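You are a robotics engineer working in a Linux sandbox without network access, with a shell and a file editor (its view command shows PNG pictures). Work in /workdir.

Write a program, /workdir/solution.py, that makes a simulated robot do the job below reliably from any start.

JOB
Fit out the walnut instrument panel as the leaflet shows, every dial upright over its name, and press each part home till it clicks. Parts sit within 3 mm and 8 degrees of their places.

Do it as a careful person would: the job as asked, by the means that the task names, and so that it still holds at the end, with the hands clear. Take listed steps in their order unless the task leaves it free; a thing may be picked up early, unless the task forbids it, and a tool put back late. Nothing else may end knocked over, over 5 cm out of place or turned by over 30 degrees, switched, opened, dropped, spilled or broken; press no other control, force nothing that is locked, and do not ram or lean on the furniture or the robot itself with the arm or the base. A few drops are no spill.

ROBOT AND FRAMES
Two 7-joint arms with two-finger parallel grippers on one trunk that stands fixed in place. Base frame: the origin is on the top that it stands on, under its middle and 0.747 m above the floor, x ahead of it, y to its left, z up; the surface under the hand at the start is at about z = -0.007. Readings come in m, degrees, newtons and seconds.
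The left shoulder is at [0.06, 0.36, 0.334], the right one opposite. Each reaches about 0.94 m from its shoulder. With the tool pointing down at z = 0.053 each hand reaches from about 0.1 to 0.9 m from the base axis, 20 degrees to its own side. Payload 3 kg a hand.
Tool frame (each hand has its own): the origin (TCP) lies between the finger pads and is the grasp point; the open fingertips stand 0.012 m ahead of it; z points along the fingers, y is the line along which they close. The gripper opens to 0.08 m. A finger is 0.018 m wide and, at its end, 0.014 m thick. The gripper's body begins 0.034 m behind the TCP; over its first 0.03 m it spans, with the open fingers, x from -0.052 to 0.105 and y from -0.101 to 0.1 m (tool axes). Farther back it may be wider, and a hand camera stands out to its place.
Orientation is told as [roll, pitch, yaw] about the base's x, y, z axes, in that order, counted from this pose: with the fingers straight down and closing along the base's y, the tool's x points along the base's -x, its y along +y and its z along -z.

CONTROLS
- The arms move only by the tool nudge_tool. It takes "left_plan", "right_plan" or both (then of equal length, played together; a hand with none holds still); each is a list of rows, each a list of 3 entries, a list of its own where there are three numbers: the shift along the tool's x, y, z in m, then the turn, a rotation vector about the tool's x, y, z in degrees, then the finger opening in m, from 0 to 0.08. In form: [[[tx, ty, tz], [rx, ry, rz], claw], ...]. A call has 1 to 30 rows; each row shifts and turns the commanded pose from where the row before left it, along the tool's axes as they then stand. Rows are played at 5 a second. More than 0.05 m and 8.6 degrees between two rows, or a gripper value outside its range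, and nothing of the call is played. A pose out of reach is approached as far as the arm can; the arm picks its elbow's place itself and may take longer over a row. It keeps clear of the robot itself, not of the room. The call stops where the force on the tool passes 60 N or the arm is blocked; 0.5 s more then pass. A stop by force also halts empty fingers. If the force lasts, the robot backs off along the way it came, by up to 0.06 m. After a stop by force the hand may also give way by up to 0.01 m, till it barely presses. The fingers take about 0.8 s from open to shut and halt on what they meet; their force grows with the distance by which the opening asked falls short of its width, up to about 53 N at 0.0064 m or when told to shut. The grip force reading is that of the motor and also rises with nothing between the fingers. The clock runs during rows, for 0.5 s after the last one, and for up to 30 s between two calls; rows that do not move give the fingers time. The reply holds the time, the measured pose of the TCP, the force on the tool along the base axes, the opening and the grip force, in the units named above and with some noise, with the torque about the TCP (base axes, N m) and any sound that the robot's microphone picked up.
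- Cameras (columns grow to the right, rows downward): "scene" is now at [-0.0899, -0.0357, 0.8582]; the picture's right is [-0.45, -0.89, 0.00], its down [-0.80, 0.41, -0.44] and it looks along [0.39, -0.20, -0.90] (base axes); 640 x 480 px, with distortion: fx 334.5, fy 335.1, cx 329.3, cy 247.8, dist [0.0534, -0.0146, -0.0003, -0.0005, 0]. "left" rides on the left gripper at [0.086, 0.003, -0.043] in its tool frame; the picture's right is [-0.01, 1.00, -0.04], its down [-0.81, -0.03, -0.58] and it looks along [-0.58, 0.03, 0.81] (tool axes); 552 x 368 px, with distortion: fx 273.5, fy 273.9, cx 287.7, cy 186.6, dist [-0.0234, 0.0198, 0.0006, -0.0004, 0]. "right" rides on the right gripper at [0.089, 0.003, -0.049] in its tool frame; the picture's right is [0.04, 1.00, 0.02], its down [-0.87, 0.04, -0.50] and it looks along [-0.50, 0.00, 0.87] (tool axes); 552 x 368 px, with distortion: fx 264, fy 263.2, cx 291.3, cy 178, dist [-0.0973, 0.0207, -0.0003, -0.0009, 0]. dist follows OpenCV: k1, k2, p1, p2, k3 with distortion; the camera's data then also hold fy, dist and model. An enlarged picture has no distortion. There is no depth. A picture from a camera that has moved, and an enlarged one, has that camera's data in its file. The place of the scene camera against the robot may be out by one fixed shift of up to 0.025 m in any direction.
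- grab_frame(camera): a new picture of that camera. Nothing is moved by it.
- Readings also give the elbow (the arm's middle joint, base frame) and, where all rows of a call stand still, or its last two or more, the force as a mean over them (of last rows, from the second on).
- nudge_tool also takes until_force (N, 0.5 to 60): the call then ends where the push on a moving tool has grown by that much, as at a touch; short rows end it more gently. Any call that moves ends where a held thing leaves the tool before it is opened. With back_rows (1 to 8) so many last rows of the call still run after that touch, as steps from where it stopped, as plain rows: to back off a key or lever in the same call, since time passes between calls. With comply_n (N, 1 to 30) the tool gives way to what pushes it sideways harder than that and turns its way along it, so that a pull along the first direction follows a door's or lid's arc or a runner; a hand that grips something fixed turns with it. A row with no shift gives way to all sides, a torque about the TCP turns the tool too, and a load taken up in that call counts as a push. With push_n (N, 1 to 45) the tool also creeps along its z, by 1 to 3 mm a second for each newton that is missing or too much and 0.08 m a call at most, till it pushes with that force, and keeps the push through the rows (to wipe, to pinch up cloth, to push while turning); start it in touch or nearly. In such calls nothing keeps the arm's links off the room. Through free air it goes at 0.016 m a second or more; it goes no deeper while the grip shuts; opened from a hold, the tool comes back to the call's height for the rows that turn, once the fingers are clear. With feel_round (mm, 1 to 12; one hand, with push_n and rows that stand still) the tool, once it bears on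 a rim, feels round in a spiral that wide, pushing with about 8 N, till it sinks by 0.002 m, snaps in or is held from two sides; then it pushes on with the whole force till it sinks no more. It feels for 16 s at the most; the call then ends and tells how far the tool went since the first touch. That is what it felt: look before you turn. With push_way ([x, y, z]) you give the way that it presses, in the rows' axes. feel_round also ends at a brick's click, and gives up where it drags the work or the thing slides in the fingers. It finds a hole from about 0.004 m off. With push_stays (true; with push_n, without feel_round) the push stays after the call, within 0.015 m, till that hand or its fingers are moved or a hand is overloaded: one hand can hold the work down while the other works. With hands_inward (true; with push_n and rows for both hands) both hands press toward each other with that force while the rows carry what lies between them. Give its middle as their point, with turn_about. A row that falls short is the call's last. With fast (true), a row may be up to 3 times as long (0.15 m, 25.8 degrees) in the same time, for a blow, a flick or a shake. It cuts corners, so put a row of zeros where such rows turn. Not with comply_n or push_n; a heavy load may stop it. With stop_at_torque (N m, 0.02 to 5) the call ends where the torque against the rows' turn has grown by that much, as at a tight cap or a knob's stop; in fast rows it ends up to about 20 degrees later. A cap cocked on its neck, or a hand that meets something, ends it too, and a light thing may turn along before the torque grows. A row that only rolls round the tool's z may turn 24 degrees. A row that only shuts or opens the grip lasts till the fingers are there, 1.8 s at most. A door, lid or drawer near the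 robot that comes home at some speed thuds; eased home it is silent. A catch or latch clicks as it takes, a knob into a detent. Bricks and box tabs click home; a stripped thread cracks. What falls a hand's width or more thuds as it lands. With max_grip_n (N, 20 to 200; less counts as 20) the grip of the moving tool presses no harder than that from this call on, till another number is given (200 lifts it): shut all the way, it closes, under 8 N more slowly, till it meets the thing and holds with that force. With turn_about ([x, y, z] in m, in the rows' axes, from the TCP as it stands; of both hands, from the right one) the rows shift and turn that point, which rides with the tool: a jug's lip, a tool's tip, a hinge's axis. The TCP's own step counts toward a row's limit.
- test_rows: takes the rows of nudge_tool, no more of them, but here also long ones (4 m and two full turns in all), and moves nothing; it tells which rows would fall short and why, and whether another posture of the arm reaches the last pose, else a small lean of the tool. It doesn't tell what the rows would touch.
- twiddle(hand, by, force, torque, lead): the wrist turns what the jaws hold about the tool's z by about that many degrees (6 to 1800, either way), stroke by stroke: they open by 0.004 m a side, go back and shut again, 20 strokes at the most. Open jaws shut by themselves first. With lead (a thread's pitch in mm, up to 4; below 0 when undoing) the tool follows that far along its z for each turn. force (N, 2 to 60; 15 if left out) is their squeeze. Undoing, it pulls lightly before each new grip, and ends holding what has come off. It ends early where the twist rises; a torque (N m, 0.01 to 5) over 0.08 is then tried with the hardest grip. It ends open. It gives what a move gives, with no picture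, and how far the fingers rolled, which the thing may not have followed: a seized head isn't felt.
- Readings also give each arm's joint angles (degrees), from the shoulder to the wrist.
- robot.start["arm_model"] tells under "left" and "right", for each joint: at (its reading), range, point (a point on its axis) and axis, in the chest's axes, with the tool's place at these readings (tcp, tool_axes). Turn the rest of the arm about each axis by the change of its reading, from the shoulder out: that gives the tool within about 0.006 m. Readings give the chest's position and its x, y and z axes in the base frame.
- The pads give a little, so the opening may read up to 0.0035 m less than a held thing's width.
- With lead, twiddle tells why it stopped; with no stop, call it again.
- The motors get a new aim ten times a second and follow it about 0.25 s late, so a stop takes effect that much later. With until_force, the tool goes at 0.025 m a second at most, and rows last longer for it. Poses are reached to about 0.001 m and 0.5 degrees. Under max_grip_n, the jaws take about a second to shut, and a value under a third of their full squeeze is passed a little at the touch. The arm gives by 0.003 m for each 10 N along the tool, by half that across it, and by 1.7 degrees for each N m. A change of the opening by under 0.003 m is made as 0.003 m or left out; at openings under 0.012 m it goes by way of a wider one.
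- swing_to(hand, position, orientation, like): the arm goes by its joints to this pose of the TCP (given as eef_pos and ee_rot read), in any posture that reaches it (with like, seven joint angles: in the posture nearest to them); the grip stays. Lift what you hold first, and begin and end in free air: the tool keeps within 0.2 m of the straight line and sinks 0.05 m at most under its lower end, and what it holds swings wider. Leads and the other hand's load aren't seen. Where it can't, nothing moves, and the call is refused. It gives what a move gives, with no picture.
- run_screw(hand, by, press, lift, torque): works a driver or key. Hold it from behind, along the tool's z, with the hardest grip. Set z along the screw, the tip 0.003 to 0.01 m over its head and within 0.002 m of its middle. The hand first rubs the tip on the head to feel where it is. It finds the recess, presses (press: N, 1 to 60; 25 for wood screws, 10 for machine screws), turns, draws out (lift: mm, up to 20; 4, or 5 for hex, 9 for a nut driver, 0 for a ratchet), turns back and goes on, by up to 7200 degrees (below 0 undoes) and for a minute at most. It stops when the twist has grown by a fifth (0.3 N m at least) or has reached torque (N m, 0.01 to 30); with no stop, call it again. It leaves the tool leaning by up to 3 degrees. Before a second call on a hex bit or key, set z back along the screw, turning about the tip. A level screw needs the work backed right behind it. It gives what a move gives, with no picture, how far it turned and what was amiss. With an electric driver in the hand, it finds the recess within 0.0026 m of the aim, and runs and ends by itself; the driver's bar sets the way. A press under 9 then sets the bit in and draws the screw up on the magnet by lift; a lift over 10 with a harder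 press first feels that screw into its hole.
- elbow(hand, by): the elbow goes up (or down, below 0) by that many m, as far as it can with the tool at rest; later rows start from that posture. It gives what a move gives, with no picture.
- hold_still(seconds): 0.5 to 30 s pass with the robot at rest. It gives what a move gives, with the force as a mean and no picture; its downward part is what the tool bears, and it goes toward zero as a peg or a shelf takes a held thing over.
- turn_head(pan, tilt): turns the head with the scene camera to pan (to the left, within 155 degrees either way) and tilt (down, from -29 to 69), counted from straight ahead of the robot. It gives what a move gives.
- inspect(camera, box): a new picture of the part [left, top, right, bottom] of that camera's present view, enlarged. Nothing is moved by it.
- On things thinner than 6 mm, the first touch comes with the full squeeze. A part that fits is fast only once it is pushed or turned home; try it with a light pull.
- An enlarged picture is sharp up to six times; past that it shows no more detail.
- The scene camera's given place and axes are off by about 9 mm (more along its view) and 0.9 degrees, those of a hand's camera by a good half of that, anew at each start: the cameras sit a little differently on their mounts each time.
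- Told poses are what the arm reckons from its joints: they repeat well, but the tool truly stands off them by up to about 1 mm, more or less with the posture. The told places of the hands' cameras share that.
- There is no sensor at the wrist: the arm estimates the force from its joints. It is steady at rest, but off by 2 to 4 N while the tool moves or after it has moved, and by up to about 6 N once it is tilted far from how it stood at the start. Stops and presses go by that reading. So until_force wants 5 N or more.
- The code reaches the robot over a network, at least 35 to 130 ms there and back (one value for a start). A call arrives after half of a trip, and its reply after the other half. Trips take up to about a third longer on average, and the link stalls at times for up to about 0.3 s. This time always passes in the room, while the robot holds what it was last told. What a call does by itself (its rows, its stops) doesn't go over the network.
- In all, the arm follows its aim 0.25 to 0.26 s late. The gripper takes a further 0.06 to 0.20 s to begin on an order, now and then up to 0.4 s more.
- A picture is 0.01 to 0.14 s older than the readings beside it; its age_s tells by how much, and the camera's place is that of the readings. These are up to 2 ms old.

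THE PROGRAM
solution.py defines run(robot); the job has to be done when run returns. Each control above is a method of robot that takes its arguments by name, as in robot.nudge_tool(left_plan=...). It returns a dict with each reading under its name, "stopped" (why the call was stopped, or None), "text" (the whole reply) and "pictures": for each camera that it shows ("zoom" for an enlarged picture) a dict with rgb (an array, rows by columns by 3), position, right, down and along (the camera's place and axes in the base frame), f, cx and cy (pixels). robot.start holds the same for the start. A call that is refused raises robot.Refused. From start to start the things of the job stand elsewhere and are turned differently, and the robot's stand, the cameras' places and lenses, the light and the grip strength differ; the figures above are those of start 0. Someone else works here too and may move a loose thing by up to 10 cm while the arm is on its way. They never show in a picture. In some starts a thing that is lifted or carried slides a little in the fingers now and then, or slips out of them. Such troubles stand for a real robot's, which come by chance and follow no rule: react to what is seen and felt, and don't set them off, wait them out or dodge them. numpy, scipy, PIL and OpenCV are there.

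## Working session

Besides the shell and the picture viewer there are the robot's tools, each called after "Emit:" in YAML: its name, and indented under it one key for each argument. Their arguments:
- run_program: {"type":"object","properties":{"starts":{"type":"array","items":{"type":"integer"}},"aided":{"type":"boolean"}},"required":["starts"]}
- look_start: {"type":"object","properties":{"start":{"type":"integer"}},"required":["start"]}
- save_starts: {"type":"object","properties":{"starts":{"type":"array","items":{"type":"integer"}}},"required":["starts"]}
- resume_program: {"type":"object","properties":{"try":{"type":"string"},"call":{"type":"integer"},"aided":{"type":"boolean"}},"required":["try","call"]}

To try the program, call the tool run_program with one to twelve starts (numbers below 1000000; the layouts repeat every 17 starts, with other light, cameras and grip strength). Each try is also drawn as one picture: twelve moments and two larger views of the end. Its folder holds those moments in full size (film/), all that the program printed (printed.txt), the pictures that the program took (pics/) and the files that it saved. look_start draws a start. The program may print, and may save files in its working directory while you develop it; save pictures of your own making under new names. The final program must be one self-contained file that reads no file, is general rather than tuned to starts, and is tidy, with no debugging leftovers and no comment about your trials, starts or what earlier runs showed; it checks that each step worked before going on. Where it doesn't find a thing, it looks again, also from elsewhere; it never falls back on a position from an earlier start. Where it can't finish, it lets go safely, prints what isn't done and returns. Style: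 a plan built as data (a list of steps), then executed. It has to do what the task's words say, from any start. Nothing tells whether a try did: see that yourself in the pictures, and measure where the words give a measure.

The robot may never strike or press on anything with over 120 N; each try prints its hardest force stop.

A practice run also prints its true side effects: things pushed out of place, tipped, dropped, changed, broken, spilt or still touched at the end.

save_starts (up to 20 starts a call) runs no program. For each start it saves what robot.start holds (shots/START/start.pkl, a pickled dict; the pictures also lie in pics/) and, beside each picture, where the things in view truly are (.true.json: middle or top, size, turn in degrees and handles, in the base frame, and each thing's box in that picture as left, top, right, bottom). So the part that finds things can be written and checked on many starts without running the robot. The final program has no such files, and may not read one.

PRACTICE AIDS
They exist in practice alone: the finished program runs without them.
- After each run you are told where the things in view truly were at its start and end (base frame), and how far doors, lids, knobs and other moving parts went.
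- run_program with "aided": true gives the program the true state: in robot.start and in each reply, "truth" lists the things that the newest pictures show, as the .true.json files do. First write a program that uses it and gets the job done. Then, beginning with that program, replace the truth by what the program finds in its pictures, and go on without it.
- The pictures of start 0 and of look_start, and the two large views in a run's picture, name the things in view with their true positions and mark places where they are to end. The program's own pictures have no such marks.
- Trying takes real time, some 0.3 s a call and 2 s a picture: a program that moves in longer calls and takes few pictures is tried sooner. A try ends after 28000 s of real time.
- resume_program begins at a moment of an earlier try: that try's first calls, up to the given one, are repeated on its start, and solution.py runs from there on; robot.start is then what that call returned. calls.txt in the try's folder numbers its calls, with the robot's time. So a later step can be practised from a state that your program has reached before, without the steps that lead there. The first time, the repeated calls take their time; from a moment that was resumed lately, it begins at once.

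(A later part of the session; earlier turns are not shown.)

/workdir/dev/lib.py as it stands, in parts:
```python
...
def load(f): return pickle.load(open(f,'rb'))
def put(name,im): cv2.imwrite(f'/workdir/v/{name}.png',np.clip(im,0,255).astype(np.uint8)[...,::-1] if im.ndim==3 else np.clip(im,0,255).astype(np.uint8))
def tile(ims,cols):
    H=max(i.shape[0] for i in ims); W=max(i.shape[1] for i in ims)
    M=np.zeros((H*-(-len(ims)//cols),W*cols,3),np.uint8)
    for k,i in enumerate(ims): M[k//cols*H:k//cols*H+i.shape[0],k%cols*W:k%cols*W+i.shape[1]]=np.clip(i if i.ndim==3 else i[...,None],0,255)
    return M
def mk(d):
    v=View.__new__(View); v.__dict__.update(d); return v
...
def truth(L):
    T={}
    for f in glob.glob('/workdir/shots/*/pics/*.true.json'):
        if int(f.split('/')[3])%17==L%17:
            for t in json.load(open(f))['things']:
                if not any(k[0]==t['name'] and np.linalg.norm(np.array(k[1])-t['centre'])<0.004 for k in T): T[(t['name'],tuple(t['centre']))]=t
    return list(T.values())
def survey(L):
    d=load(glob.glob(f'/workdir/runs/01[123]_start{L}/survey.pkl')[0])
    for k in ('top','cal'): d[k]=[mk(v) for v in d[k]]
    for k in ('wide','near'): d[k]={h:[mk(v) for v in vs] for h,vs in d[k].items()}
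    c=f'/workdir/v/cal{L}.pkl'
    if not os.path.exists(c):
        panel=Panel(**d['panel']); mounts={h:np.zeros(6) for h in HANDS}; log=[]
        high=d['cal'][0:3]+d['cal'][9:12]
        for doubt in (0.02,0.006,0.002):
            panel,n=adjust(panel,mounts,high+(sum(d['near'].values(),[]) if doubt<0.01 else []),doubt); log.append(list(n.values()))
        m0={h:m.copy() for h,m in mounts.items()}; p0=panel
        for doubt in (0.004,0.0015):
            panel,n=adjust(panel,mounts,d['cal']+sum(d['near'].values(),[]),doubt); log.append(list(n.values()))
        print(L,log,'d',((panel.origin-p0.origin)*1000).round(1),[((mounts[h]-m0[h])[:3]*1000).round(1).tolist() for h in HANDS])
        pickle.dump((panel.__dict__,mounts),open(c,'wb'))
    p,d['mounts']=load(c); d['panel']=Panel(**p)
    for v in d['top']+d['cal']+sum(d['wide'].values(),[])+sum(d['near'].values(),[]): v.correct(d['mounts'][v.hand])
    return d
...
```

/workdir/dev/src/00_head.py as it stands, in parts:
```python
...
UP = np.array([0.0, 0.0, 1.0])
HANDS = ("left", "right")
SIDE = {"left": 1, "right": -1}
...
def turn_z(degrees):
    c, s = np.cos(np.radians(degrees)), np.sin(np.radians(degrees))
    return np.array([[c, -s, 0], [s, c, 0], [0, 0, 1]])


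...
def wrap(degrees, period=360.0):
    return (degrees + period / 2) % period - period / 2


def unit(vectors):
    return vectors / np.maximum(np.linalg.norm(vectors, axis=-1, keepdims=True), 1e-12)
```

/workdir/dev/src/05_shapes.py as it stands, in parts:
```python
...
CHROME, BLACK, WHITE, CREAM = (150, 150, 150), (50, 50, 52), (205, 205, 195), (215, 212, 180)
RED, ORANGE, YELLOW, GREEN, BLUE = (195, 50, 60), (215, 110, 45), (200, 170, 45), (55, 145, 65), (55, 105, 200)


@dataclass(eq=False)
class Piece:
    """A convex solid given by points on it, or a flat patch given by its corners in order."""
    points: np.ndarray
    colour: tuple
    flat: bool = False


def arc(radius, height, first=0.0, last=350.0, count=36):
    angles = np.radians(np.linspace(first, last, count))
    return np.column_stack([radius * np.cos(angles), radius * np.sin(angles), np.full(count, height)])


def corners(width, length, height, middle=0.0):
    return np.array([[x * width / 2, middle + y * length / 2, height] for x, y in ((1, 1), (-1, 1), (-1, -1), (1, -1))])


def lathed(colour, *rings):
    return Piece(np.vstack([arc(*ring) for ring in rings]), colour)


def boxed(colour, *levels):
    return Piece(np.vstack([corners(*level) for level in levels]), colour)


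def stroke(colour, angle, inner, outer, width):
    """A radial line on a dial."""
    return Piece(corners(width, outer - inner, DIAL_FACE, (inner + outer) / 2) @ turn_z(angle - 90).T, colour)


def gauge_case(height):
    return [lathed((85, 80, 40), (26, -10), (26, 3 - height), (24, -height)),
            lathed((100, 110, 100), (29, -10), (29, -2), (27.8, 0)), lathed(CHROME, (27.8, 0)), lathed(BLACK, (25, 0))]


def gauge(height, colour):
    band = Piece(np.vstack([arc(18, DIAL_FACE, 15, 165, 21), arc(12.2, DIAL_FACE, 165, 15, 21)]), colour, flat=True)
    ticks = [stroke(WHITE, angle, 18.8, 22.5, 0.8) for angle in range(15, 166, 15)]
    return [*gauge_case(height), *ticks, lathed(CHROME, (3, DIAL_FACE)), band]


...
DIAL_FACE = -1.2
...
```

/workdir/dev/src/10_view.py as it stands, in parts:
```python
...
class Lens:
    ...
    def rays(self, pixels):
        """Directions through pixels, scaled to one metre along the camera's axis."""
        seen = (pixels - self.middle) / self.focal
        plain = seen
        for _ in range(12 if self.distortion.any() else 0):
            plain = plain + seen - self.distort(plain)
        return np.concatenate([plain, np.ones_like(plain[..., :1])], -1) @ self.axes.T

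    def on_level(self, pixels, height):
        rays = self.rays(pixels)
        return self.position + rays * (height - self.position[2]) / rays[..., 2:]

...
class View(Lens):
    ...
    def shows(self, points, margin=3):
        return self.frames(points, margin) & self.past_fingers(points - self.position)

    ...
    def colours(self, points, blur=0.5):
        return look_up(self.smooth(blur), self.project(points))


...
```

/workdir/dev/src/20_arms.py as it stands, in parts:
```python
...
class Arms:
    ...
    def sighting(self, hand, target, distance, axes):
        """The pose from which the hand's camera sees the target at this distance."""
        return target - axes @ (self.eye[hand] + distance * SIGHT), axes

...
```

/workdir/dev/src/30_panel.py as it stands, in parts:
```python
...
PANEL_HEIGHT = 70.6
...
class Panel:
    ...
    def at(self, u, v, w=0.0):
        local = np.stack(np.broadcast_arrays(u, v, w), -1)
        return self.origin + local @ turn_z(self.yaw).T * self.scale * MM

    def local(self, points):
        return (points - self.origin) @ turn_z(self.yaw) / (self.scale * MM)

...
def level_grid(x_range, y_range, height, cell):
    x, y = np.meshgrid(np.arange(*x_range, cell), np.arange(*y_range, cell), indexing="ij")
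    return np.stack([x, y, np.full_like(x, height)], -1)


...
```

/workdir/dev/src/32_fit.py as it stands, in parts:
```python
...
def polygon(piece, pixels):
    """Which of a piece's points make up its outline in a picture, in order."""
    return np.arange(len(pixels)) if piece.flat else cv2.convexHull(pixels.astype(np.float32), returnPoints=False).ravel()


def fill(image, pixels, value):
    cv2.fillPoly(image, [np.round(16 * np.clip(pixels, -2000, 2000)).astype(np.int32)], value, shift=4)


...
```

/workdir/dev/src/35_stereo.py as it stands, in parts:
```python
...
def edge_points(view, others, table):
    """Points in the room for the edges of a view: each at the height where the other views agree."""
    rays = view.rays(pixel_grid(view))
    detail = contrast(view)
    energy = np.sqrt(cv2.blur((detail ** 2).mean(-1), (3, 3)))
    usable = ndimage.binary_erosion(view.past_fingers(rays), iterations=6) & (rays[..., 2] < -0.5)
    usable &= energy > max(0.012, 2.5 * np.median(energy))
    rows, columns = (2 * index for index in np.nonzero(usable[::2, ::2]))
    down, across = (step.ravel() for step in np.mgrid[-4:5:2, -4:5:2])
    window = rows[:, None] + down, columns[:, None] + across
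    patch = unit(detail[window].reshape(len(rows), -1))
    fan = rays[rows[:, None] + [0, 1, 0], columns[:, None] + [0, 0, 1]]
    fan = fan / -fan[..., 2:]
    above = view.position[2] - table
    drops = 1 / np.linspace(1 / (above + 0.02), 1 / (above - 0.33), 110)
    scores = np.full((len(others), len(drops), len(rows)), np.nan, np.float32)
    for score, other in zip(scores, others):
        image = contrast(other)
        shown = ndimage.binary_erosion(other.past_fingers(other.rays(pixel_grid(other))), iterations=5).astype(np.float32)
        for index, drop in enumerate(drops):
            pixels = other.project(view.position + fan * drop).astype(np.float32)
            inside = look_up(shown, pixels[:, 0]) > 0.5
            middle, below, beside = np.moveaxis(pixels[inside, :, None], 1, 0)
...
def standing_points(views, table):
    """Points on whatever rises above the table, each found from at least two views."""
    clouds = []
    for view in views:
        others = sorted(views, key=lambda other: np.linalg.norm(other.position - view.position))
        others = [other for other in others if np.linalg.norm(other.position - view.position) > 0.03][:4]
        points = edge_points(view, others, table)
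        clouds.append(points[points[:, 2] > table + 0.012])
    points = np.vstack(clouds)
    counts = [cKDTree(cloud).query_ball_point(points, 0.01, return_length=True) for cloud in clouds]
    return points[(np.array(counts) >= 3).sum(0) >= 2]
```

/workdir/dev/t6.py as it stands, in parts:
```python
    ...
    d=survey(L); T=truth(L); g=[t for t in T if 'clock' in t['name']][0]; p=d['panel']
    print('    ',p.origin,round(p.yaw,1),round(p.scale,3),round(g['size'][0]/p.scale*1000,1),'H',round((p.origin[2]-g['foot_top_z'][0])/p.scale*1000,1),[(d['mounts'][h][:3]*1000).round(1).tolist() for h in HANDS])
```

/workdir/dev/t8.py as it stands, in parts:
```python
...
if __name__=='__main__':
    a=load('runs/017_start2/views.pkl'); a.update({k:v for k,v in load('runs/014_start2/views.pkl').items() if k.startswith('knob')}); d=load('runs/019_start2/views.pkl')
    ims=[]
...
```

View /workdir/v/a.png

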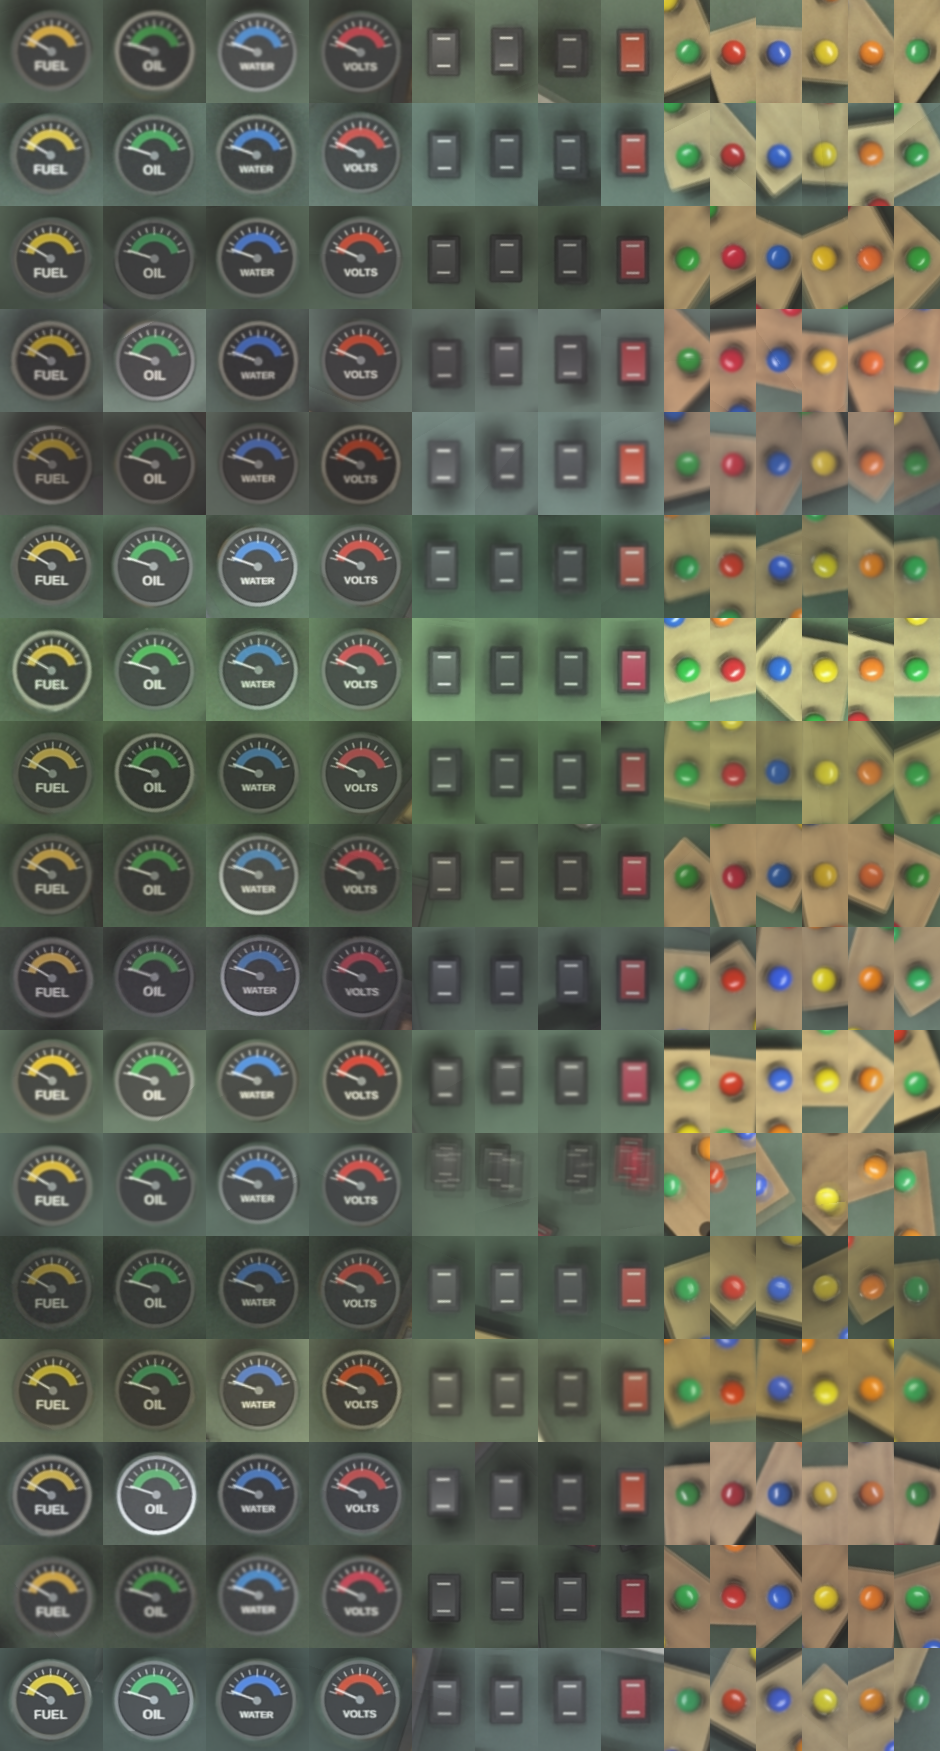

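```bash
cd /workdir && python3 - <<'E'
p='/workdir/dev/src/05_shapes.py'; s=open(p).read()
a=s.index('def gauge_case')
s=s[:a]+'''@dataclass(eq=False)
class Kind:
    """How a part looks and how it is handled. The pieces go from the bottom up."""
    name: str
    pieces: list
    radius: float               # half its width between the fingers
    length: float               # from its top to its foot
    stands: float               # its top over the table, as it is laid out
    seated: float               # its top over the panel, once it is home
    held: float                 # how far below its top the fingertips reach
    symmetry: float = 0.0       # the turn after which it looks the same; 0 for a round part
    mouth: float = 0.0          # how far over the panel its seat begins
    tint: tuple = None          # the colour that tells it from its like, and how far up its face that shows
    ground: tuple = MAT


def dial(name, length, marks, tint=None):
    case = [lathed((85, 80, 40), (26, -10), (26, 3 - length), (24, -length)),
            lathed((70, 80, 70), (29, -10), (29, -2), (27.8, 0)), lathed(CHROME, (27.8, 0)), lathed(BLACK, (25, 0))]
    return Kind(name, [*case, *marks, lathed(CHROME, (3, DIAL_FACE))], 29, length, length, 10, 12.5, 360, tint=tint)


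def gauge(name, length, colour):
    band = Piece(np.vstack([arc(18, DIAL_FACE, 15, 165, 21), arc(12.2, DIAL_FACE, 165, 15, 21)]), colour, flat=True)
    ticks = [stroke(WHITE, angle, 18.8, 22.5, 0.8) for angle in range(15, 166, 15)]
    word = stroke((130, 130, 125), 270, 7.3, 12.7, min(23, 5.5 * len(name)))
    return dial(f"{name} gauge", length, [band, *ticks, word], (colour, 15))


def clock(length):
    ticks = [stroke(BLACK, angle, 18.8 if angle % 90 else 16.8, 22.5, 0.8) for angle in range(0, 360, 30)]
    hands = [stroke(BLACK, 30, 0, 18.3, 1.2), stroke(BLACK, 145, 0, 12, 1.2)]
    word = stroke((160, 158, 138), 270, 7.6, 12.4, 23)
    return dial("clock", length, [lathed(CREAM, (24.2, DIAL_FACE)), *ticks, *hands, word])


def jewel(name, colour):
    pieces = [lathed(BLACK, (5.5, -14), (5.5, -32.6), (4.3, -34)), lathed(CHROME, (9, -14), (9, -10.3)),
              lathed(colour, (8.4, -10), (8.4, -4.2), (7.4, -2), (5.5, -0.6), (3, 0))]
    return Kind(f"{name} jewel", pieces, 9, 34, 42, 14, 14, tint=(colour, 0), ground=WOOD)


def rocker(name, colour, tint=None):
    pieces = [boxed(BLACK, (18, 28, -13), (18, 28, -31.5), (15, 25, -33)),
              boxed(BLACK, (21, 32, -13), (23, 34, -12), (23, 34, -5), (21, 32, -4)),
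              boxed(colour, (16, 26, -4), (16, 26, 0)),
              *(boxed(WHITE, (9, 1.4, -0.5, middle)) for middle in (-9.6, 9.6))]
    return Kind(f"{name} rocker", pieces, 11.5, 33, 33, 13, 14, 180, tint=tint)


FERRULE = Kind("choke ferrule", [lathed(CHROME, (7, -8.8), (7, -25.6), (6, -26.8)), lathed(CHROME, (11, -8.8), (11, -0.4)),
                                 lathed(CHROME, (10.5, 0)), lathed(BLACK, (3.25, 0))], 11, 26.8, 49, 8.8, 8, ground=WOOD)
PULL = Kind("choke pull", [lathed(CHROME, (3, -16), (3, -47), (2, -48)), lathed(CREAM, (7, -16), (11, -11), (11, -2.5), (9, -0.3)),
                           lathed(CREAM, (9, -0.3))], 11, 48, 56, 24.8, 14, mouth=8.8, ground=WOOD)
KNOB = Kind("knob", [lathed(BLACK, (12.8, -17.8), (12.8, -2)), lathed(CHROME, (11.7, -1.7), (6, -0.3))],
            13, 17.8, 17.8, 20, 14, mouth=14)
FUEL, OIL, CLOCK, WATER, VOLTS = (gauge("fuel", 40, YELLOW), gauge("oil", 48, GREEN), clock(56),
                                  gauge("water", 44, BLUE), gauge("volts", 52, RED))
GREEN_JEWEL, BLACK_ROCKER = jewel("green", GREEN), rocker("black", (75, 75, 78))
JEWELS = [GREEN_JEWEL, jewel("red", RED), jewel("blue", BLUE), jewel("yellow", YELLOW), jewel("orange", ORANGE), GREEN_JEWEL]
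ROCKERS = [BLACK_ROCKER, rocker("red", (150, 55, 62), (RED, 0)), BLACK_ROCKER, BLACK_ROCKER]


'''
s=s.replace("(55, 105, 200)\n","(55, 105, 200)\nMAT, WOOD = (80, 100, 82), (165, 135, 88)\nDIAL_FACE = -1.2\n").replace("(195, 50, 60)","(195, 52, 55)")
open(p,'w').write(s)
E
cat > dev/src/33_search.py <<'E'


# ---------------------------------------------------------------- finding the parts

CELL = 1.25     # nominal millimetres in a cell of a map of the bench


def hue(colours):
    red, green, blue = np.moveaxis(np.array(colours, float), -1, 0)
    return np.degrees(np.arctan2(np.sqrt(3) * (green - blue), 2 * red - green - blue))


def traits(colours):
    """Per cell, whatever the light: the fine shading, the colour's cast and the direction of an edge."""
    light = cv2.GaussianBlur(np.log(colours + 25), (0, 0), 0.6)
    grey = light.mean(-1)
    down, across = np.gradient(light, axis=(0, 1))
    a, b, mixed = (down * down).sum(-1), (across * across).sum(-1), (down * across).sum(-1)
    edge = np.dstack([a - b, 2 * mixed]) / (a + b + 0.06 ** 2)[..., None]
    return np.dstack([grey - cv2.GaussianBlur(grey, (0, 0), 2.5), light - grey[..., None], edge, colours]).astype(np.float32)


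def portrait(kind, yaw):
    """The traits of a part as seen from straight above."""
    half = int(max(np.hypot(*piece.points[:, :2].T).max() for piece in kind.pieces) / CELL) + 3
    image = np.full((8 * half + 4, 8 * half + 4, 3), kind.ground, np.uint8)
    for piece in kind.pieces:
        pixels = ((piece.points @ turn_z(yaw).T)[:, 1::-1] / CELL + half) * 4 + 1.5
        fill(image, pixels[polygon(piece, pixels)], piece.colour)
    small = cv2.resize(image, None, fx=0.25, fy=0.25, interpolation=cv2.INTER_AREA).astype(np.float32)
    return traits(cv2.GaussianBlur(small, (0, 0), 0.5))


def bench_map(views, grid):
    """The traits on a level grid, mostly from the views that look straight down on each cell."""
    total, weights = 0.0, 1e-12
    for view in views:
        weight = ndimage.binary_erosion(view.shows(grid), iterations=2) * unit(view.position - grid)[..., 2] ** 30
        total, weights = total + traits(view.colours(grid, 0.6)) * weight[..., None], weights + weight[..., None]
    return (total / weights).astype(np.float32)


def likeness(bench, pattern, tinted):
    """How well a portrait matches the map round each cell, up to about 1."""
    def match(channels, method):
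        return cv2.matchTemplate(bench[..., channels].copy(), pattern[..., channels].copy(), method)

    scores = [match(slice(0, 1), cv2.TM_CCOEFF_NORMED),
              np.minimum(match(slice(4, 6), cv2.TM_CCORR) / np.sum(pattern[..., 4:6] ** 2), 0.9)]
    if tinted:
        scores.append(match(slice(1, 4), cv2.TM_CCOEFF_NORMED))
    return np.pad(np.prod(np.maximum(scores, 0), 0) ** (1 / len(scores)), len(pattern) // 2)


def sightings(kind, bench, grid, count=8):
    """The places where a part of this kind may stand, as (score, middle of its top, turn on the grid)."""
    yaws = np.arange(0, max(kind.symmetry, 1), 12.0)
    scores = np.array([likeness(bench, portrait(kind, yaw), kind.tint) for yaw in yaws])
    best = scores.max(0)
    peaks = np.argwhere((best == ndimage.maximum_filter(best, 15)) & (best > 0.3))
    found = []
    for peak in sorted(map(tuple, peaks), key=lambda peak: -best[peak])[:count]:
        score, yaw = best[peak], yaws[scores[:, peak[0], peak[1]].argmax()]
        if kind.tint:
            row, column = np.round(peak + turn_z(yaw)[:2, 1] * kind.tint[1] / CELL).astype(int)
            colour = bench[row - 2:row + 3, column - 2:column + 3, 6:].mean((0, 1))
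            score *= np.exp(-(wrap(hue(colour) - hue(kind.tint[0])) / 60) ** 2)
        found.append((float(score), grid[peak], yaw))
    return sorted(found, key=lambda sighting: -sighting[0])
E
cat > dev/t9.py <<'E'
exec(open('/workdir/dev/lib.py').read())
K={'left':[('fuel',FUEL,1),('oil',OIL,1),('water',WATER,1),('volt',VOLTS,1),('clock',CLOCK,1),('ferr',FERRULE,1),('pull',PULL,1)],
 'right':[('green w',JEWELS[0],2),('red w',JEWELS[1],1),('blue',JEWELS[2],1),('yellow',JEWELS[3],1),('orange',JEWELS[4],1),('black',ROCKERS[0],3),('red d',ROCKERS[1],1),('knob',KNOB,2)]}
res={}
for L in range(17):
    d=survey(L);P=d['panel'];T=truth(L);t0=time.time()
    for h in HANDS:
        if L==11 and h=='right': continue
        g=level_grid((-540,-130) if h=='left' else (130,540),(-250,420),0,CELL); cache={}; F={}
        for name,kind,n in K[h]:
            grid=P.at(g[...,0],g[...,1],kind.stands-2-PANEL_HEIGHT)
            if kind.stands not in cache: cache[kind.stands]=bench_map(d['near'][h],grid)
            F[name]=sightings(kind,cache[kind.stands],grid,14)
        F['black']=[f for f in F['black'] if np.linalg.norm(f[1]-F['red d'][0][1])>0.005]
        sites=np.array([f[1][:2] for name,kind,n in K[h] for f in F[name][:n]])
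        for name,kind,n in K[h]:
            f=F[name]; tt=[t for t in T if name in t['name']]
            err=[min(np.linalg.norm(p[1][:2]-t['centre'][:2]) for p in f[:n])*1000 for t in tt]
            other=max([p[0] for p in f if np.linalg.norm(sites-p[1][:2],axis=1).min()>0.03],default=0)
            res.setdefault(name,[]).append('%.0f/%.0f/%.0f%s'%(100*f[n-1][0],100*f[n][0] if len(f)>n else 0,100*other,'!L%d:%.0f'%(L,max(err)) if err and max(err)>2.5 else ''))
print(time.time()-t0)
for k,v in res.items(): print(k,' '.join(v))
E
python3 dev/t9.py
```

```text
Traceback (most recent call last):
  File "/workdir/dev/t9.py", line 14, in <module>
    F['black']=[f for f in F['black'] if np.linalg.norm(f[1]-F['red d'][0][1])>0.005]
                           ~^^^^^^^^^
KeyError: 'black'
```

```bash
cd /workdir && sed -i "s/^        F\['black'\]=/        if h=='right': F['black']=/" dev/t9.py && python3 dev/t9.py
```

```text
Traceback (most recent call last):
  File "/workdir/dev/t9.py", line 18, in <module>
    err=[min(np.linalg.norm(p[1][:2]-t['centre'][:2]) for p in f[:n])*1000 for t in tt]
         ~~~^^^^^^^^^^^^^^^^^^^^^^^^^^^^^^^^^^^^^^^^^^^^^^^^^^^^^^^^^
ValueError: min() iterable argument is empty
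```

```bash
cd /workdir && sed -i "s/err=\[min(np.linalg.norm(p\[1\]\[:2\]-t\['centre'\]\[:2\]) for p in f\[:n\])/f=f+[(0,np.zeros(3),0)]*3; err=[min(np.linalg.norm(p[1][:2]-t['centre'][:2]) for p in f[:n])/" dev/t9.py && python3 dev/t9.py
```

```text
7.878690481185913
fuel 72/26/0 75/33/0 71/40/0 78/35/0 82/44/0 70/34/0 83/30/0 71/32/0 76/27/0 77/22/0 71/40/0 75/34/0 73/36/0 72/50/0 84/29/0 71/23/0 79/39/0
oil 81/10/0 70/18/0 76/25/0 69/9/0 74/8/0 78/33/0 73/34/0 83/29/0 75/14/0 70/5/0 76/14/0 66/27/0 77/23/0 75/10/0 80/9/0 75/34/0 73/12/0
water 85/3/0 77/17/0 85/7/0 85/7/0 76/6/0 88/6/0 70/3/0 76/4/0 78/2/0 87/18/0 79/4/0 83/4/0 77/5/0 78/5/0 85/38/0 75/2/0 85/28/0
volt 80/34/0 74/27/0 75/26/0 71/36/0 75/35/0 79/27/0 82/31/0 80/26/0 68/34/0 75/40/0 82/27/0 79/30/0 77/30/0 75/23/0 74/34/0 76/34/0 75/25/0
clock 63/0/0 58/0/0 67/0/0 65/0/0 69/0/0 70/0/0 74/0/0 59/0/0 73/0/0 70/0/0 67/0/0 75/0/0 70/0/0 52/0/0 73/31/0 68/0/0 72/0/0
ferr 76/48/0 79/43/36 86/52/32 72/43/32 76/52/0 66/51/48 79/51/38 69/50/0 71/39/0 88/52/0 85/46/34 88/54/51 64/51/32 71/53/0 70/43/34 74/52/47 79/53/34
pull 82/52/37 72/43/39 90/62/33 76/42/40 89/52/38 87/40/40 90/73/73 87/41/38 64/43/36 91/59/33 81/59/37 91/74/32 88/45/45 91/41/34 76/39/36 89/48/36 91/61/33
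green w 54/50/50 71/26/26 73/17/17 67/26/26 43/21/21 58/36/36 71/34/34 65/36/36 70/48/48 47/30/30 64/37/37 35/32/32!L12:49 43/11/11!L13:5 69/39/39 47/31/31 33/17/17!L16:6
red w 65/31/29 74/34/32 68/35/35 63/35/35 58/33/32 66/32/28 73/32/29 63/33/28 72/38/38 62/31/25 66/31/29 59/32/26 57/33/26 70/37/37 54/33/28 64/36/30
blue 45/4/2 58/32/32 60/32/32 50/27/27 43/33/33!L4:6 43/22/22 54/19/19 46/20/20 63/2/1 43/30/11!L9:6 51/5/2 38/3/0!L12:6 41/3/0!L13:4 65/4/0 43/3/1!L15:6 42/36/36!L16:5
yellow 34/33/33!L0:7 42/36/36!L1:441 37/0/0!L2:4 45/31/31!L3:442 42/36/28!L4:452 36/32/32!L5:6 38/34/34!L6:475 0/0/0!L7:515 34/34/11!L8:7 34/32/32!L9:5 40/38/38!L10:7 37/26/0!L12:485 46/32/32!L13:405 35/33/33!L14:7 33/33/33!L15:337 37/35/35!L16:483
orange 56/42/42!L0:64 56/44/44!L1:38 41/40/40!L2:42 42/42/42!L3:405 39/38/38!L4:42 57/43/43!L5:42 54/42/42!L6:39 47/37/37!L7:62 45/42/42!L8:65 54/40/40!L9:63 60/48/48!L10:83 49/34/34!L12:42 60/41/41!L13:64 45/43/43!L14:39 41/41/35!L15:7 60/42/42!L16:62
black 70/35/32 68/40/31 70/37/32 72/42/32 74/41/33 64/39/34 76/39/34 69/42/33 68/36/0 67/35/0 71/41/0 60/31/31 72/37/0 55/34/0 64/36/0 63/32/31
red d 82/37/31 86/31/26 84/37/33 86/42/31 80/37/31 73/34/24 81/31/27 81/30/29 86/32/32 84/36/24 86/33/25 73/34/26 81/29/23 71/34/28 80/31/30 84/34/29
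knob 80/43/34 82/42/32 83/40/0 74/45/31 78/44/35 82/44/0 87/43/35 82/44/31 81/44/34 80/43/36 82/44/34 82/42/35 72/42/33 83/46/38 86/41/33 84/41/30
```

```bash
cd /workdir && python3 - <<'E'
p='/workdir/dev/src/33_search.py'; s=open(p).read()
a=s.index('def likeness'); b=s.index('def sightings')
s=s[:a]+'''def likeness(bench, pattern, cues):
    """How well a portrait matches the map round each cell, up to about 1."""
    def match(channels, method):
        return cv2.matchTemplate(bench[..., channels].copy(), pattern[..., channels].copy(), method)

    scores = [match(CHANNELS[cue], cv2.TM_CCOEFF_NORMED) for cue in cues]
    scores.append(match(CHANNELS["edge"], cv2.TM_CCORR) / np.sum(pattern[..., CHANNELS["edge"]] ** 2))
    return np.pad(np.prod(np.clip(scores, 0, 0.9), 0) ** (1 / len(scores)), len(pattern) // 2)


'''+s[b:]
s=s.replace("portrait(kind, yaw), kind.tint)","portrait(kind, yaw), kind.cues)").replace("column + 3, 6:]",'column + 3, CHANNELS["colour"]]')
s=s.replace("of the bench\n",'of the bench\nCHANNELS = {"shade": slice(0, 1), "cast": slice(1, 4), "edge": slice(4, 6), "colour": slice(6, 9)}\n',1)
open(p,'w').write(s)
p='/workdir/dev/src/05_shapes.py'; s=open(p).read()
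s=s.replace("    ground: tuple = MAT\n",'    ground: tuple = MAT\n    cues: tuple = ("shade",)    # what it is known by, beside its edges\n')
s=s.replace("def dial(name, length, marks, tint=None):","def dial(name, length, marks, **looks):").replace("12.5, 360, tint=tint)","12.5, 360, **looks)")
s=s.replace("[band, *ticks, word], (colour, 15))",'[band, *ticks, word], tint=(colour, 15), cues=("shade", "cast"))')
s=s.replace("tint=(colour, 0), ground=WOOD)",'tint=(colour, 0), ground=WOOD, cues=("cast",))')
s=s.replace("def rocker(name, colour, tint=None):","def rocker(name, colour, **looks):").replace("180, tint=tint)","180, **looks)").replace("(150, 55, 62), (RED, 0))",'(150, 55, 62), tint=(RED, 0), cues=("shade", "cast"))')
open(p,'w').write(s)
E
python3 dev/t9.py | tail -8 | head -5
```

```text
green w 89/52/52 88/48/48 90/90/22 89/40/40 80/30/30 85/46/46 90/90/44 88/52/52 88/50/50 84/43/43 89/89/42!L10:3 81/48/48 86/26/26 89/39/39 87/45/45 67/24/24
red w 87/53/19 90/90/26 89/89/29 88/67/29 88/61/29 89/89/0 90/90/0 90/60/0 90/90/17 87/56/25 85/58/28!L10:3 88/57/0 79/50/43 89/63/30 88/58/28 84/57/26
blue 88/8/1 90/90/39 90/90/40 90/33/33 87/40/40 89/31/31 90/89/19 90/16/16 90/90/1 88/88/35 90/90/2 90/21/21 88/88/1 88/36/36 90/30/23 86/41/41
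yellow 90/90/49 89/89/50 90/90/47 90/90/49 90/90/51 88/88/49 88/88/52 88/88/54 90/90/47 89/89/43 88/78/53 90/90/53 89/89/82 88/57/48 90/90/48 88/79/49
orange 89/80/48 89/89/40 90/72/49 88/72/50 85/70/46 88/88/37 88/68/42 89/68/41 90/90/46 89/81/50 85/80/46 88/77/47 88/87/87!L13:64 85/66/51 90/90/45 88/84/46
```

```bash
cd /workdir && python3 - <<'E'
p='/workdir/dev/src/33_search.py'; s=open(p).read()
s=s.replace('''scores.append(match(CHANNELS["edge"], cv2.TM_CCORR) / np.sum(pattern[..., CHANNELS["edge"]] ** 2))''','''scores.append(np.tanh(1.2 * match(CHANNELS["edge"], cv2.TM_CCORR) / np.sum(pattern[..., CHANNELS["edge"]] ** 2)))''')
s=s.replace("np.clip(scores, 0, 0.9)","np.maximum(scores, 0)")
open(p,'w').write(s)
p='/workdir/dev/src/35_stereo.py'; s=open(p).read()
s=s.replace("rows, columns = (2 * index for index in np.nonzero(usable[::2, ::2]))","rows, columns = (3 * index for index in np.nonzero(usable[::3, ::3]))").replace("(above - 0.33), 110)","(above - 0.33), 90)")
s=s.replace("query_ball_point(points, 0.01,","query_ball_point(points, 0.012,")
open(p,'w').write(s)
E
cat > dev/t10.py <<'E'
exec(open('/workdir/dev/lib.py').read())
cv2.setNumThreads(1)
for L in map(int,sys.argv[1:]):
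    d=survey(L); t=time.time()
    pts=np.vstack([standing_points(d['wide'][h],d['panel'].table) for h in HANDS])
    pickle.dump(pts,open(f'/workdir/v/pts{L}.pkl','wb')); print(L,len(pts),round(time.time()-t),end='; ')
E
export OMP_NUM_THREADS=1; python3 dev/t10.py 0 1 2 3 4 5 6 7 8 & python3 dev/t10.py 9 10 11 12 13 14 15 16; wait
cat > dev/t11.py <<'E'
exec(open('/workdir/dev/lib.py').read())
ims=[]
for L in range(17):
    d=survey(L); P=d['panel']; pts=load(f'/workdir/v/pts{L}.pkl')
    loc=(pts-P.origin)@turn_z(P.yaw); loc[:,2]=pts[:,2]-P.table
    c=loc[(abs(loc[:,0])<0.3)&(loc[:,1]>0.1)&(loc[:,1]<0.39)&(loc[:,2]>0.02)]
    rng=np.random.default_rng(0); best=(0,)
    for tri in rng.choice(c,(400,3)):
        n=unit(np.cross(tri[1]-tri[0],tri[2]-tri[0])); n*=np.sign(n[2])
        if n[1]<-0.5:
            k=abs((c-tri[0])@n)<0.004
            if k.sum()>best[0]: best=(k.sum(),k)
    k=best[1]
    for _ in range(2):
        m=c[k].mean(0); n=np.linalg.svd(c[k]-m,full_matrices=False)[2][2]; n*=np.sign(n[2]); k=abs((c-m)@n)<0.004
    al=unit(np.cross(UP,n)); a=(c[k])@al
    g=level_grid((0.26,0.56),(0.34,0.56),0,0.002); pr=[]
    for h in HANDS:
        G=Panel(P.origin*[1,1,0]+P.table*UP,P.yaw,1000).at(-SIDE[h]*g[...,0],g[...,1])
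        for v in d['wide'][h][-2:]:
            col=np.log(v.colours(G,1.0)+25); st=np.linalg.norm(np.gradient(col,axis=1),axis=-1)*v.shows(G)
            pr.append(g[0,np.median(st,0).argmax(),1])
    print(L,'s %.2f'%P.scale,k.sum(),len(c),'lean %.1f turn %.1f'%(np.degrees(np.arcsin(n[2])),np.degrees(np.arctan2(al[1],al[0]))),'w %.3f'%np.ptp(np.percentile(a,[.5,99.5])),'top %.3f'%np.percentile(c[k][:,2],99.7),'foot v %.3f'%(m@n/n[1]),'edge',np.round(pr,3))
    im=np.zeros((300,600,3),np.uint8); o=loc[np.argsort(loc[:,2])]
    col=cv2.applyColorMap(np.clip(o[:,2]/0.3*255,0,255).astype(np.uint8)[:,None],cv2.COLORMAP_TURBO)[:,0,::-1]
    r=np.clip((0.5-o[:,1])/0.0027,0,298).astype(int); cc=np.clip(o[:,0]/0.0027+300,0,598).astype(int)
    im[r,cc]=col; im[r+1,cc]=col
    cv2.putText(im,str(L),(5,25),0,0.9,(255,255,0),2); ims.append(im)
put('a',tile(ims,3))
E
python3 dev/t11.py
```

```text
9 26976 15; 10 36883 18; 11 19340 17; 12 27526 14; 13 34598 17; 14 32953 16; 15 31206 16; 16 29888 15; 0 28032 14; 1 28852 15; 2 35856 18; 3 33487 17; 4 29386 15; 5 32925 15; 6 31660 15; 7 32775 16; 8 29864 15; 0 s 1.08 6896 10813 lean 30.3 turn 2.2 w 0.429 top 0.264 foot v 0.128 edge [0.434 0.434 0.432 0.432]
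1 s 0.95 9774 14673 lean 30.5 turn -0.6 w 0.466 top 0.281 foot v 0.177 edge [0.43 0.43 0.43 0.43]
2 s 0.93 8931 13928 lean 31.0 turn -0.8 w 0.520 top 0.261 foot v 0.173 edge [0.43  0.438 0.436 0.438]
3 s 0.98 9609 14140 lean 30.2 turn -3.0 w 0.492 top 0.276 foot v 0.180 edge [0.436 0.438 0.438 0.436]
4 s 1.08 5833 9265 lean 30.1 turn 3.0 w 0.510 top 0.251 foot v 0.183 edge [0.432 0.432 0.434 0.436]
5 s 0.98 9124 12986 lean 30.2 turn 17.4 w 0.422 top 0.257 foot v 0.127 edge [0.436 0.436 0.422 0.422]
6 s 0.97 10107 15370 lean 30.1 turn -1.3 w 0.468 top 0.285 foot v 0.176 edge [0.43 0.43 0.43 0.43]
7 s 1.01 8799 12953 lean 30.2 turn 16.6 w 0.429 top 0.260 foot v 0.139 edge [0.438 0.438 0.436 0.436]
8 s 1.08 9888 14700 lean 30.3 turn -0.6 w 0.465 top 0.253 foot v 0.131 edge [0.432 0.436 0.422 0.43 ]
9 s 1.06 6427 10329 lean 30.3 turn -7.4 w 0.452 top 0.250 foot v 0.172 edge [0.43  0.432 0.432 0.432]
10 s 0.95 10063 15171 lean 30.8 turn -1.6 w 0.540 top 0.252 foot v 0.156 edge [0.43  0.43  0.436 0.434]
11 s 0.96 4409 9452 lean 30.7 turn -8.3 w 0.410 top 0.243 foot v 0.166 edge [0.422 0.436 0.438 0.426]
12 s 1.07 7664 10938 lean 30.1 turn 5.4 w 0.519 top 0.273 foot v 0.179 edge [0.428 0.428 0.43  0.43 ]
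13 s 1.04 9892 15276 lean 30.0 turn 3.0 w 0.464 top 0.256 foot v 0.161 edge [0.434 0.438 0.436 0.438]
14 s 1.00 10223 15093 lean 30.8 turn -1.3 w 0.421 top 0.258 foot v 0.148 edge [0.428 0.428 0.428 0.426]
15 s 1.08 8658 12750 lean 30.5 turn -4.6 w 0.455 top 0.277 foot v 0.161 edge [0.44  0.436 0.43  0.43 ]
16 s 1.03 7114 11749 lean 30.0 turn 1.5 w 0.451 top 0.275 foot v 0.195 edge [0.428 0.428 0.434 0.432]
```

View /workdir/v/a.png

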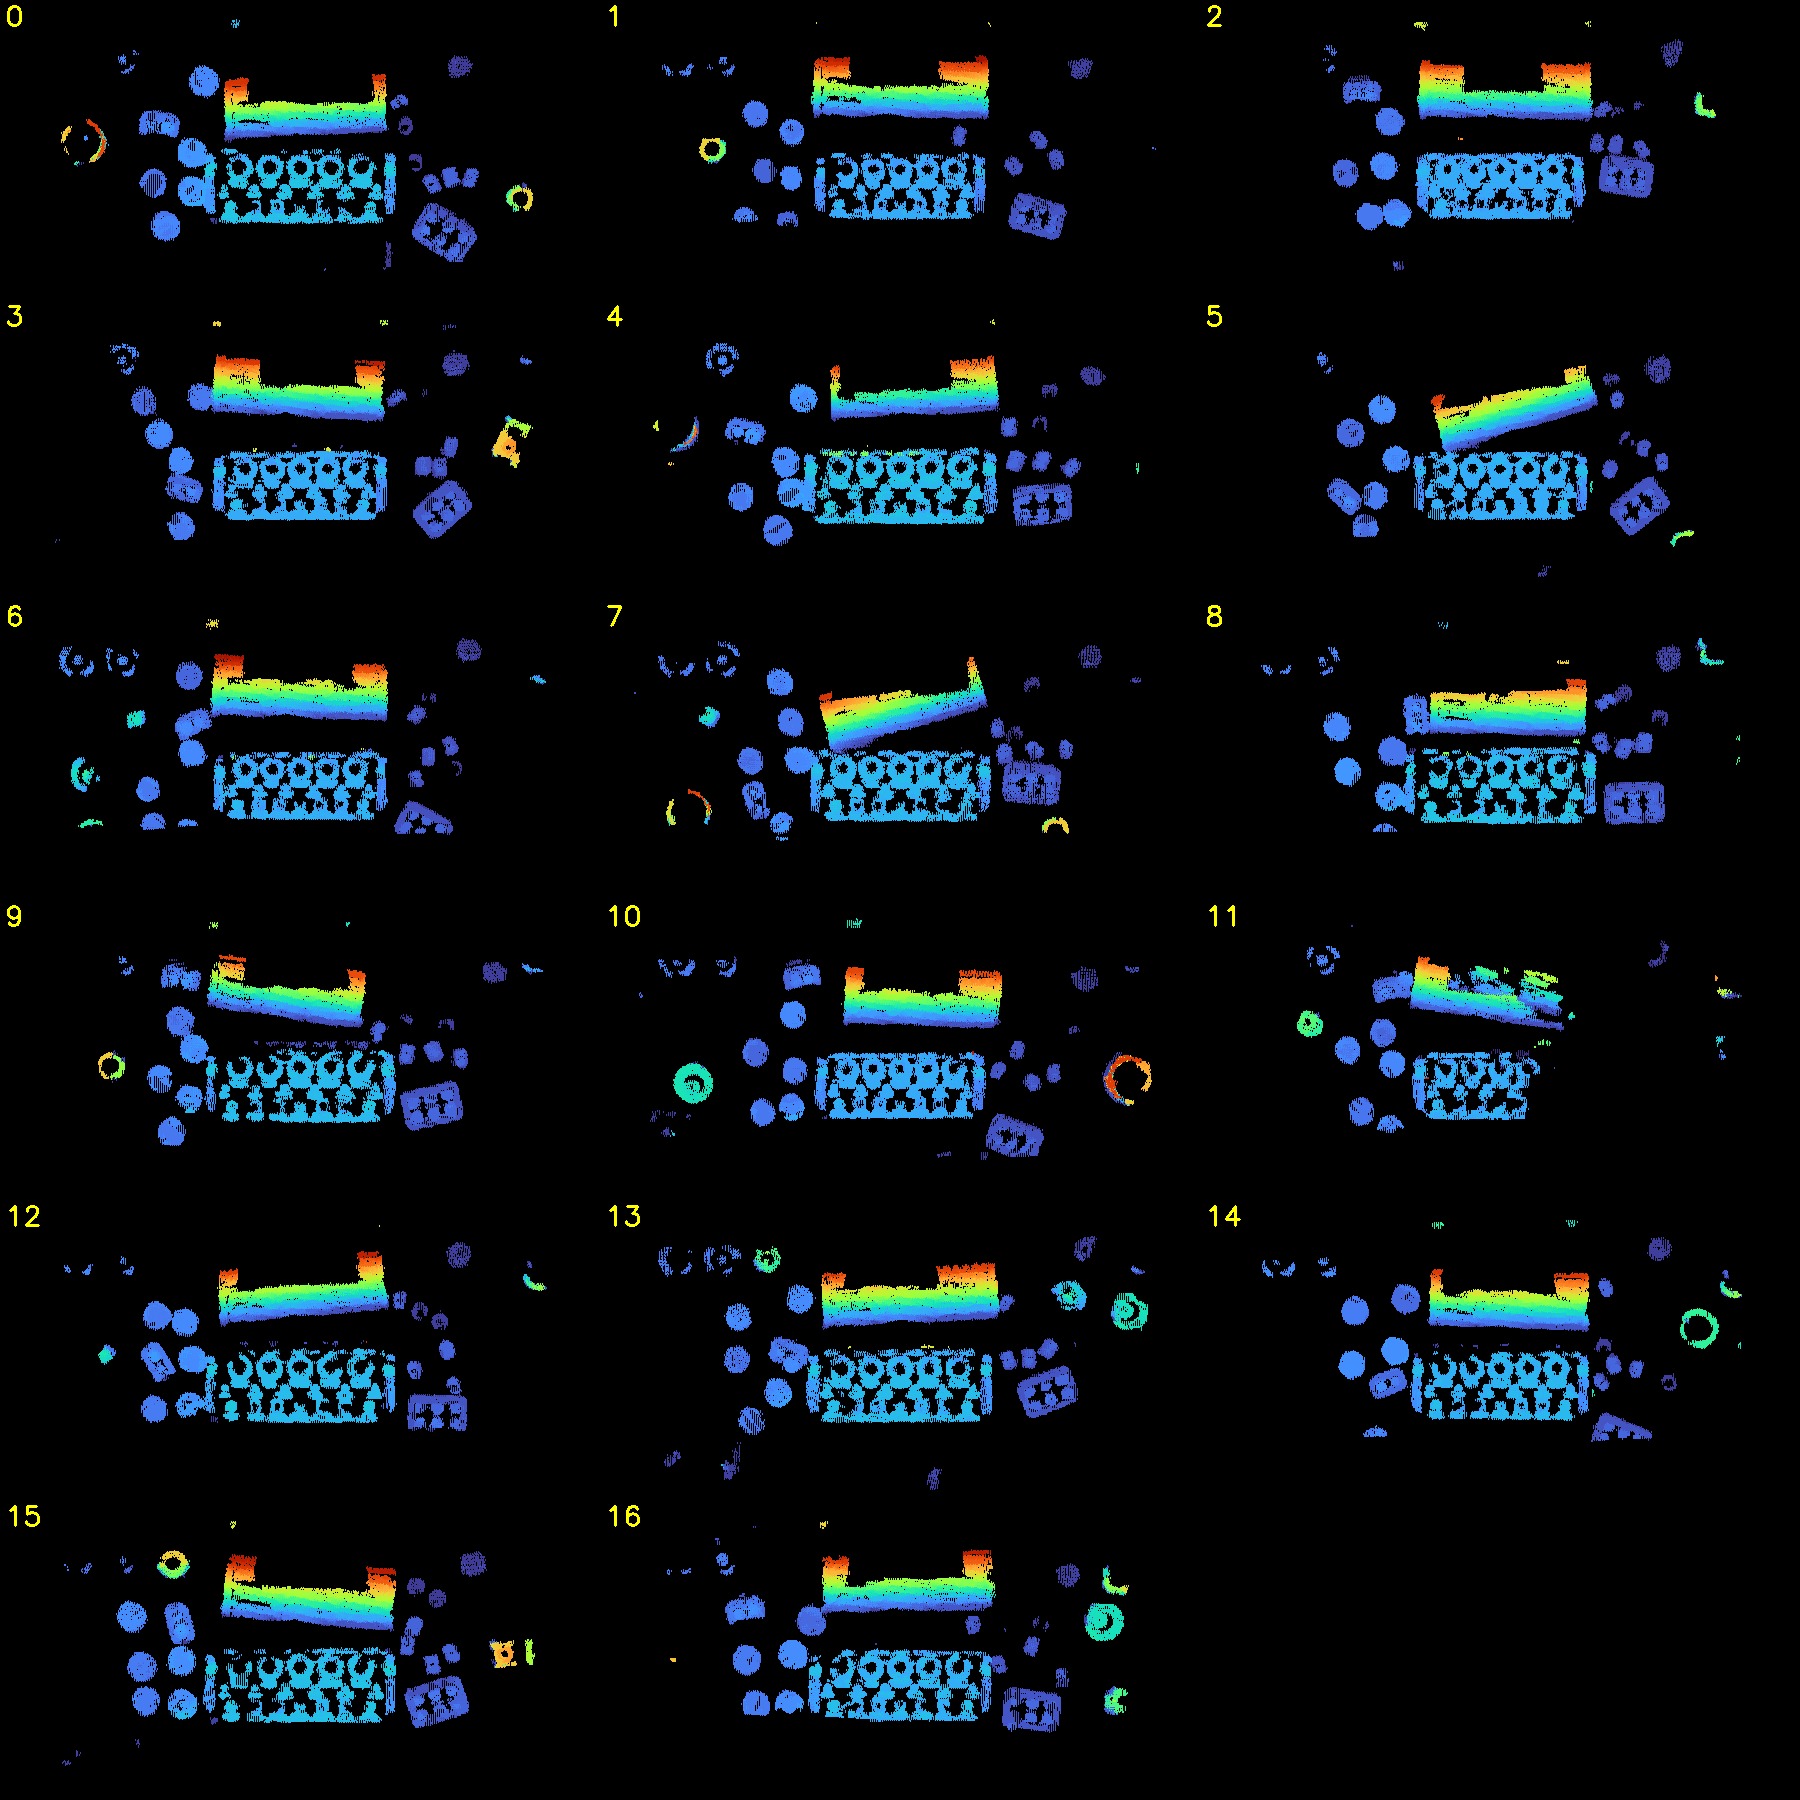

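```bash
cd /workdir
python3 - <<'E'
exec(open('/workdir/dev/lib.py').read())
d=load('runs/019_start2/views.pkl'); P=Panel(np.array([0.304,0.0144,0.0633]),-87.3188,0.9322)
def tri(vs,pxs):
    A=0;b=0
    for v,p in zip(vs,pxs):
        r=unit(v.rays(v.size-1-np.array(p,float))); M=np.eye(3)-np.outer(r,r); A=A+M; b=b+M@v.position
    return P.local(np.linalg.solve(A,b)).round(1)
vs=[mk(d['sp1'][k]) for k in (1,2)]
print('tip',tri(vs,[(273,939-744),(821.5-552,926-744)]),'nut',tri(vs,[(269,911-744),(822-552,916-744)]))
vs=[mk(d['end1'][k]) for k in (1,2)]
print('bolt',tri(vs,[(261,490-372),(842-552,506-372)]))
lv=lambda v,p,w:P.local(v.on_level(v.size-1-np.array(p,float),P.at(0,0,w)[2])).round(0)
print('clamp',lv(vs[0],(237,473-372),5),lv(vs[0],(274,509-372),5),'rail',lv(vs[0],(285,673-372),-3),lv(vs[0],(268,437-372),-3),'foot',lv(vs[0],(277,421-372),-66),lv(vs[0],(297,673-372),-66),lv(vs[1],(668-552,696-372),-66),lv(vs[1],(911-552,535-372),-66))
for L in (11,13,16):
    print([(t['name'],t['centre'],t['tilt'],t['foot_top_z']) for t in truth(L) if t['tilt']], load(f'v/cal{L}.pkl')[0])
a=load('runs/017_start2/views.pkl')
ims=[cv2.resize(mk(a[n+'_'+k]).rgb[::-1,::-1][0:150,200:340],None,fx=3,fy=3,interpolation=cv2.INTER_CUBIC)*1.5 for n in ('jewel','rocker') for k in '13']
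put('a',tile(ims,4))
E
```

```text
tip [173.8 -52.9  12.7] nut [174.  -52.8   1.4]
bolt [225.9  39.4   8. ]
clamp [212.  51.   5.] [233.  28.   5.] rail [232. -71.  -3.] [233.  73.  -3.] foot [242.  98. -66.] [242. -99. -66.] [241. -99. -66.] [243.  97. -66.]
[('cream choke pull', [0.611, -0.031, 0.028], 2, [0.004, 0.051]), ('red warning jewel', [0.179, -0.609, 0.021], 3, [0.004, 0.037])] {'origin': array([ 0.3251, -0.2866,  0.0651]), 'yaw': np.float64(-89.99367540182595), 'scale': np.float64(0.963490739168484)}
[('cream choke pull', [0.357, 0.117, 0.023], 4, [-0.003, 0.049])] {'origin': array([ 0.3092, -0.1782,  0.0632]), 'yaw': np.float64(-88.0707949603681), 'scale': np.float64(1.0361079917572156)}
[] {'origin': array([ 0.2949, -0.2166,  0.071 ]), 'yaw': np.float64(-92.00572534704352), 'scale': np.float64(1.0304461806349658)}
```

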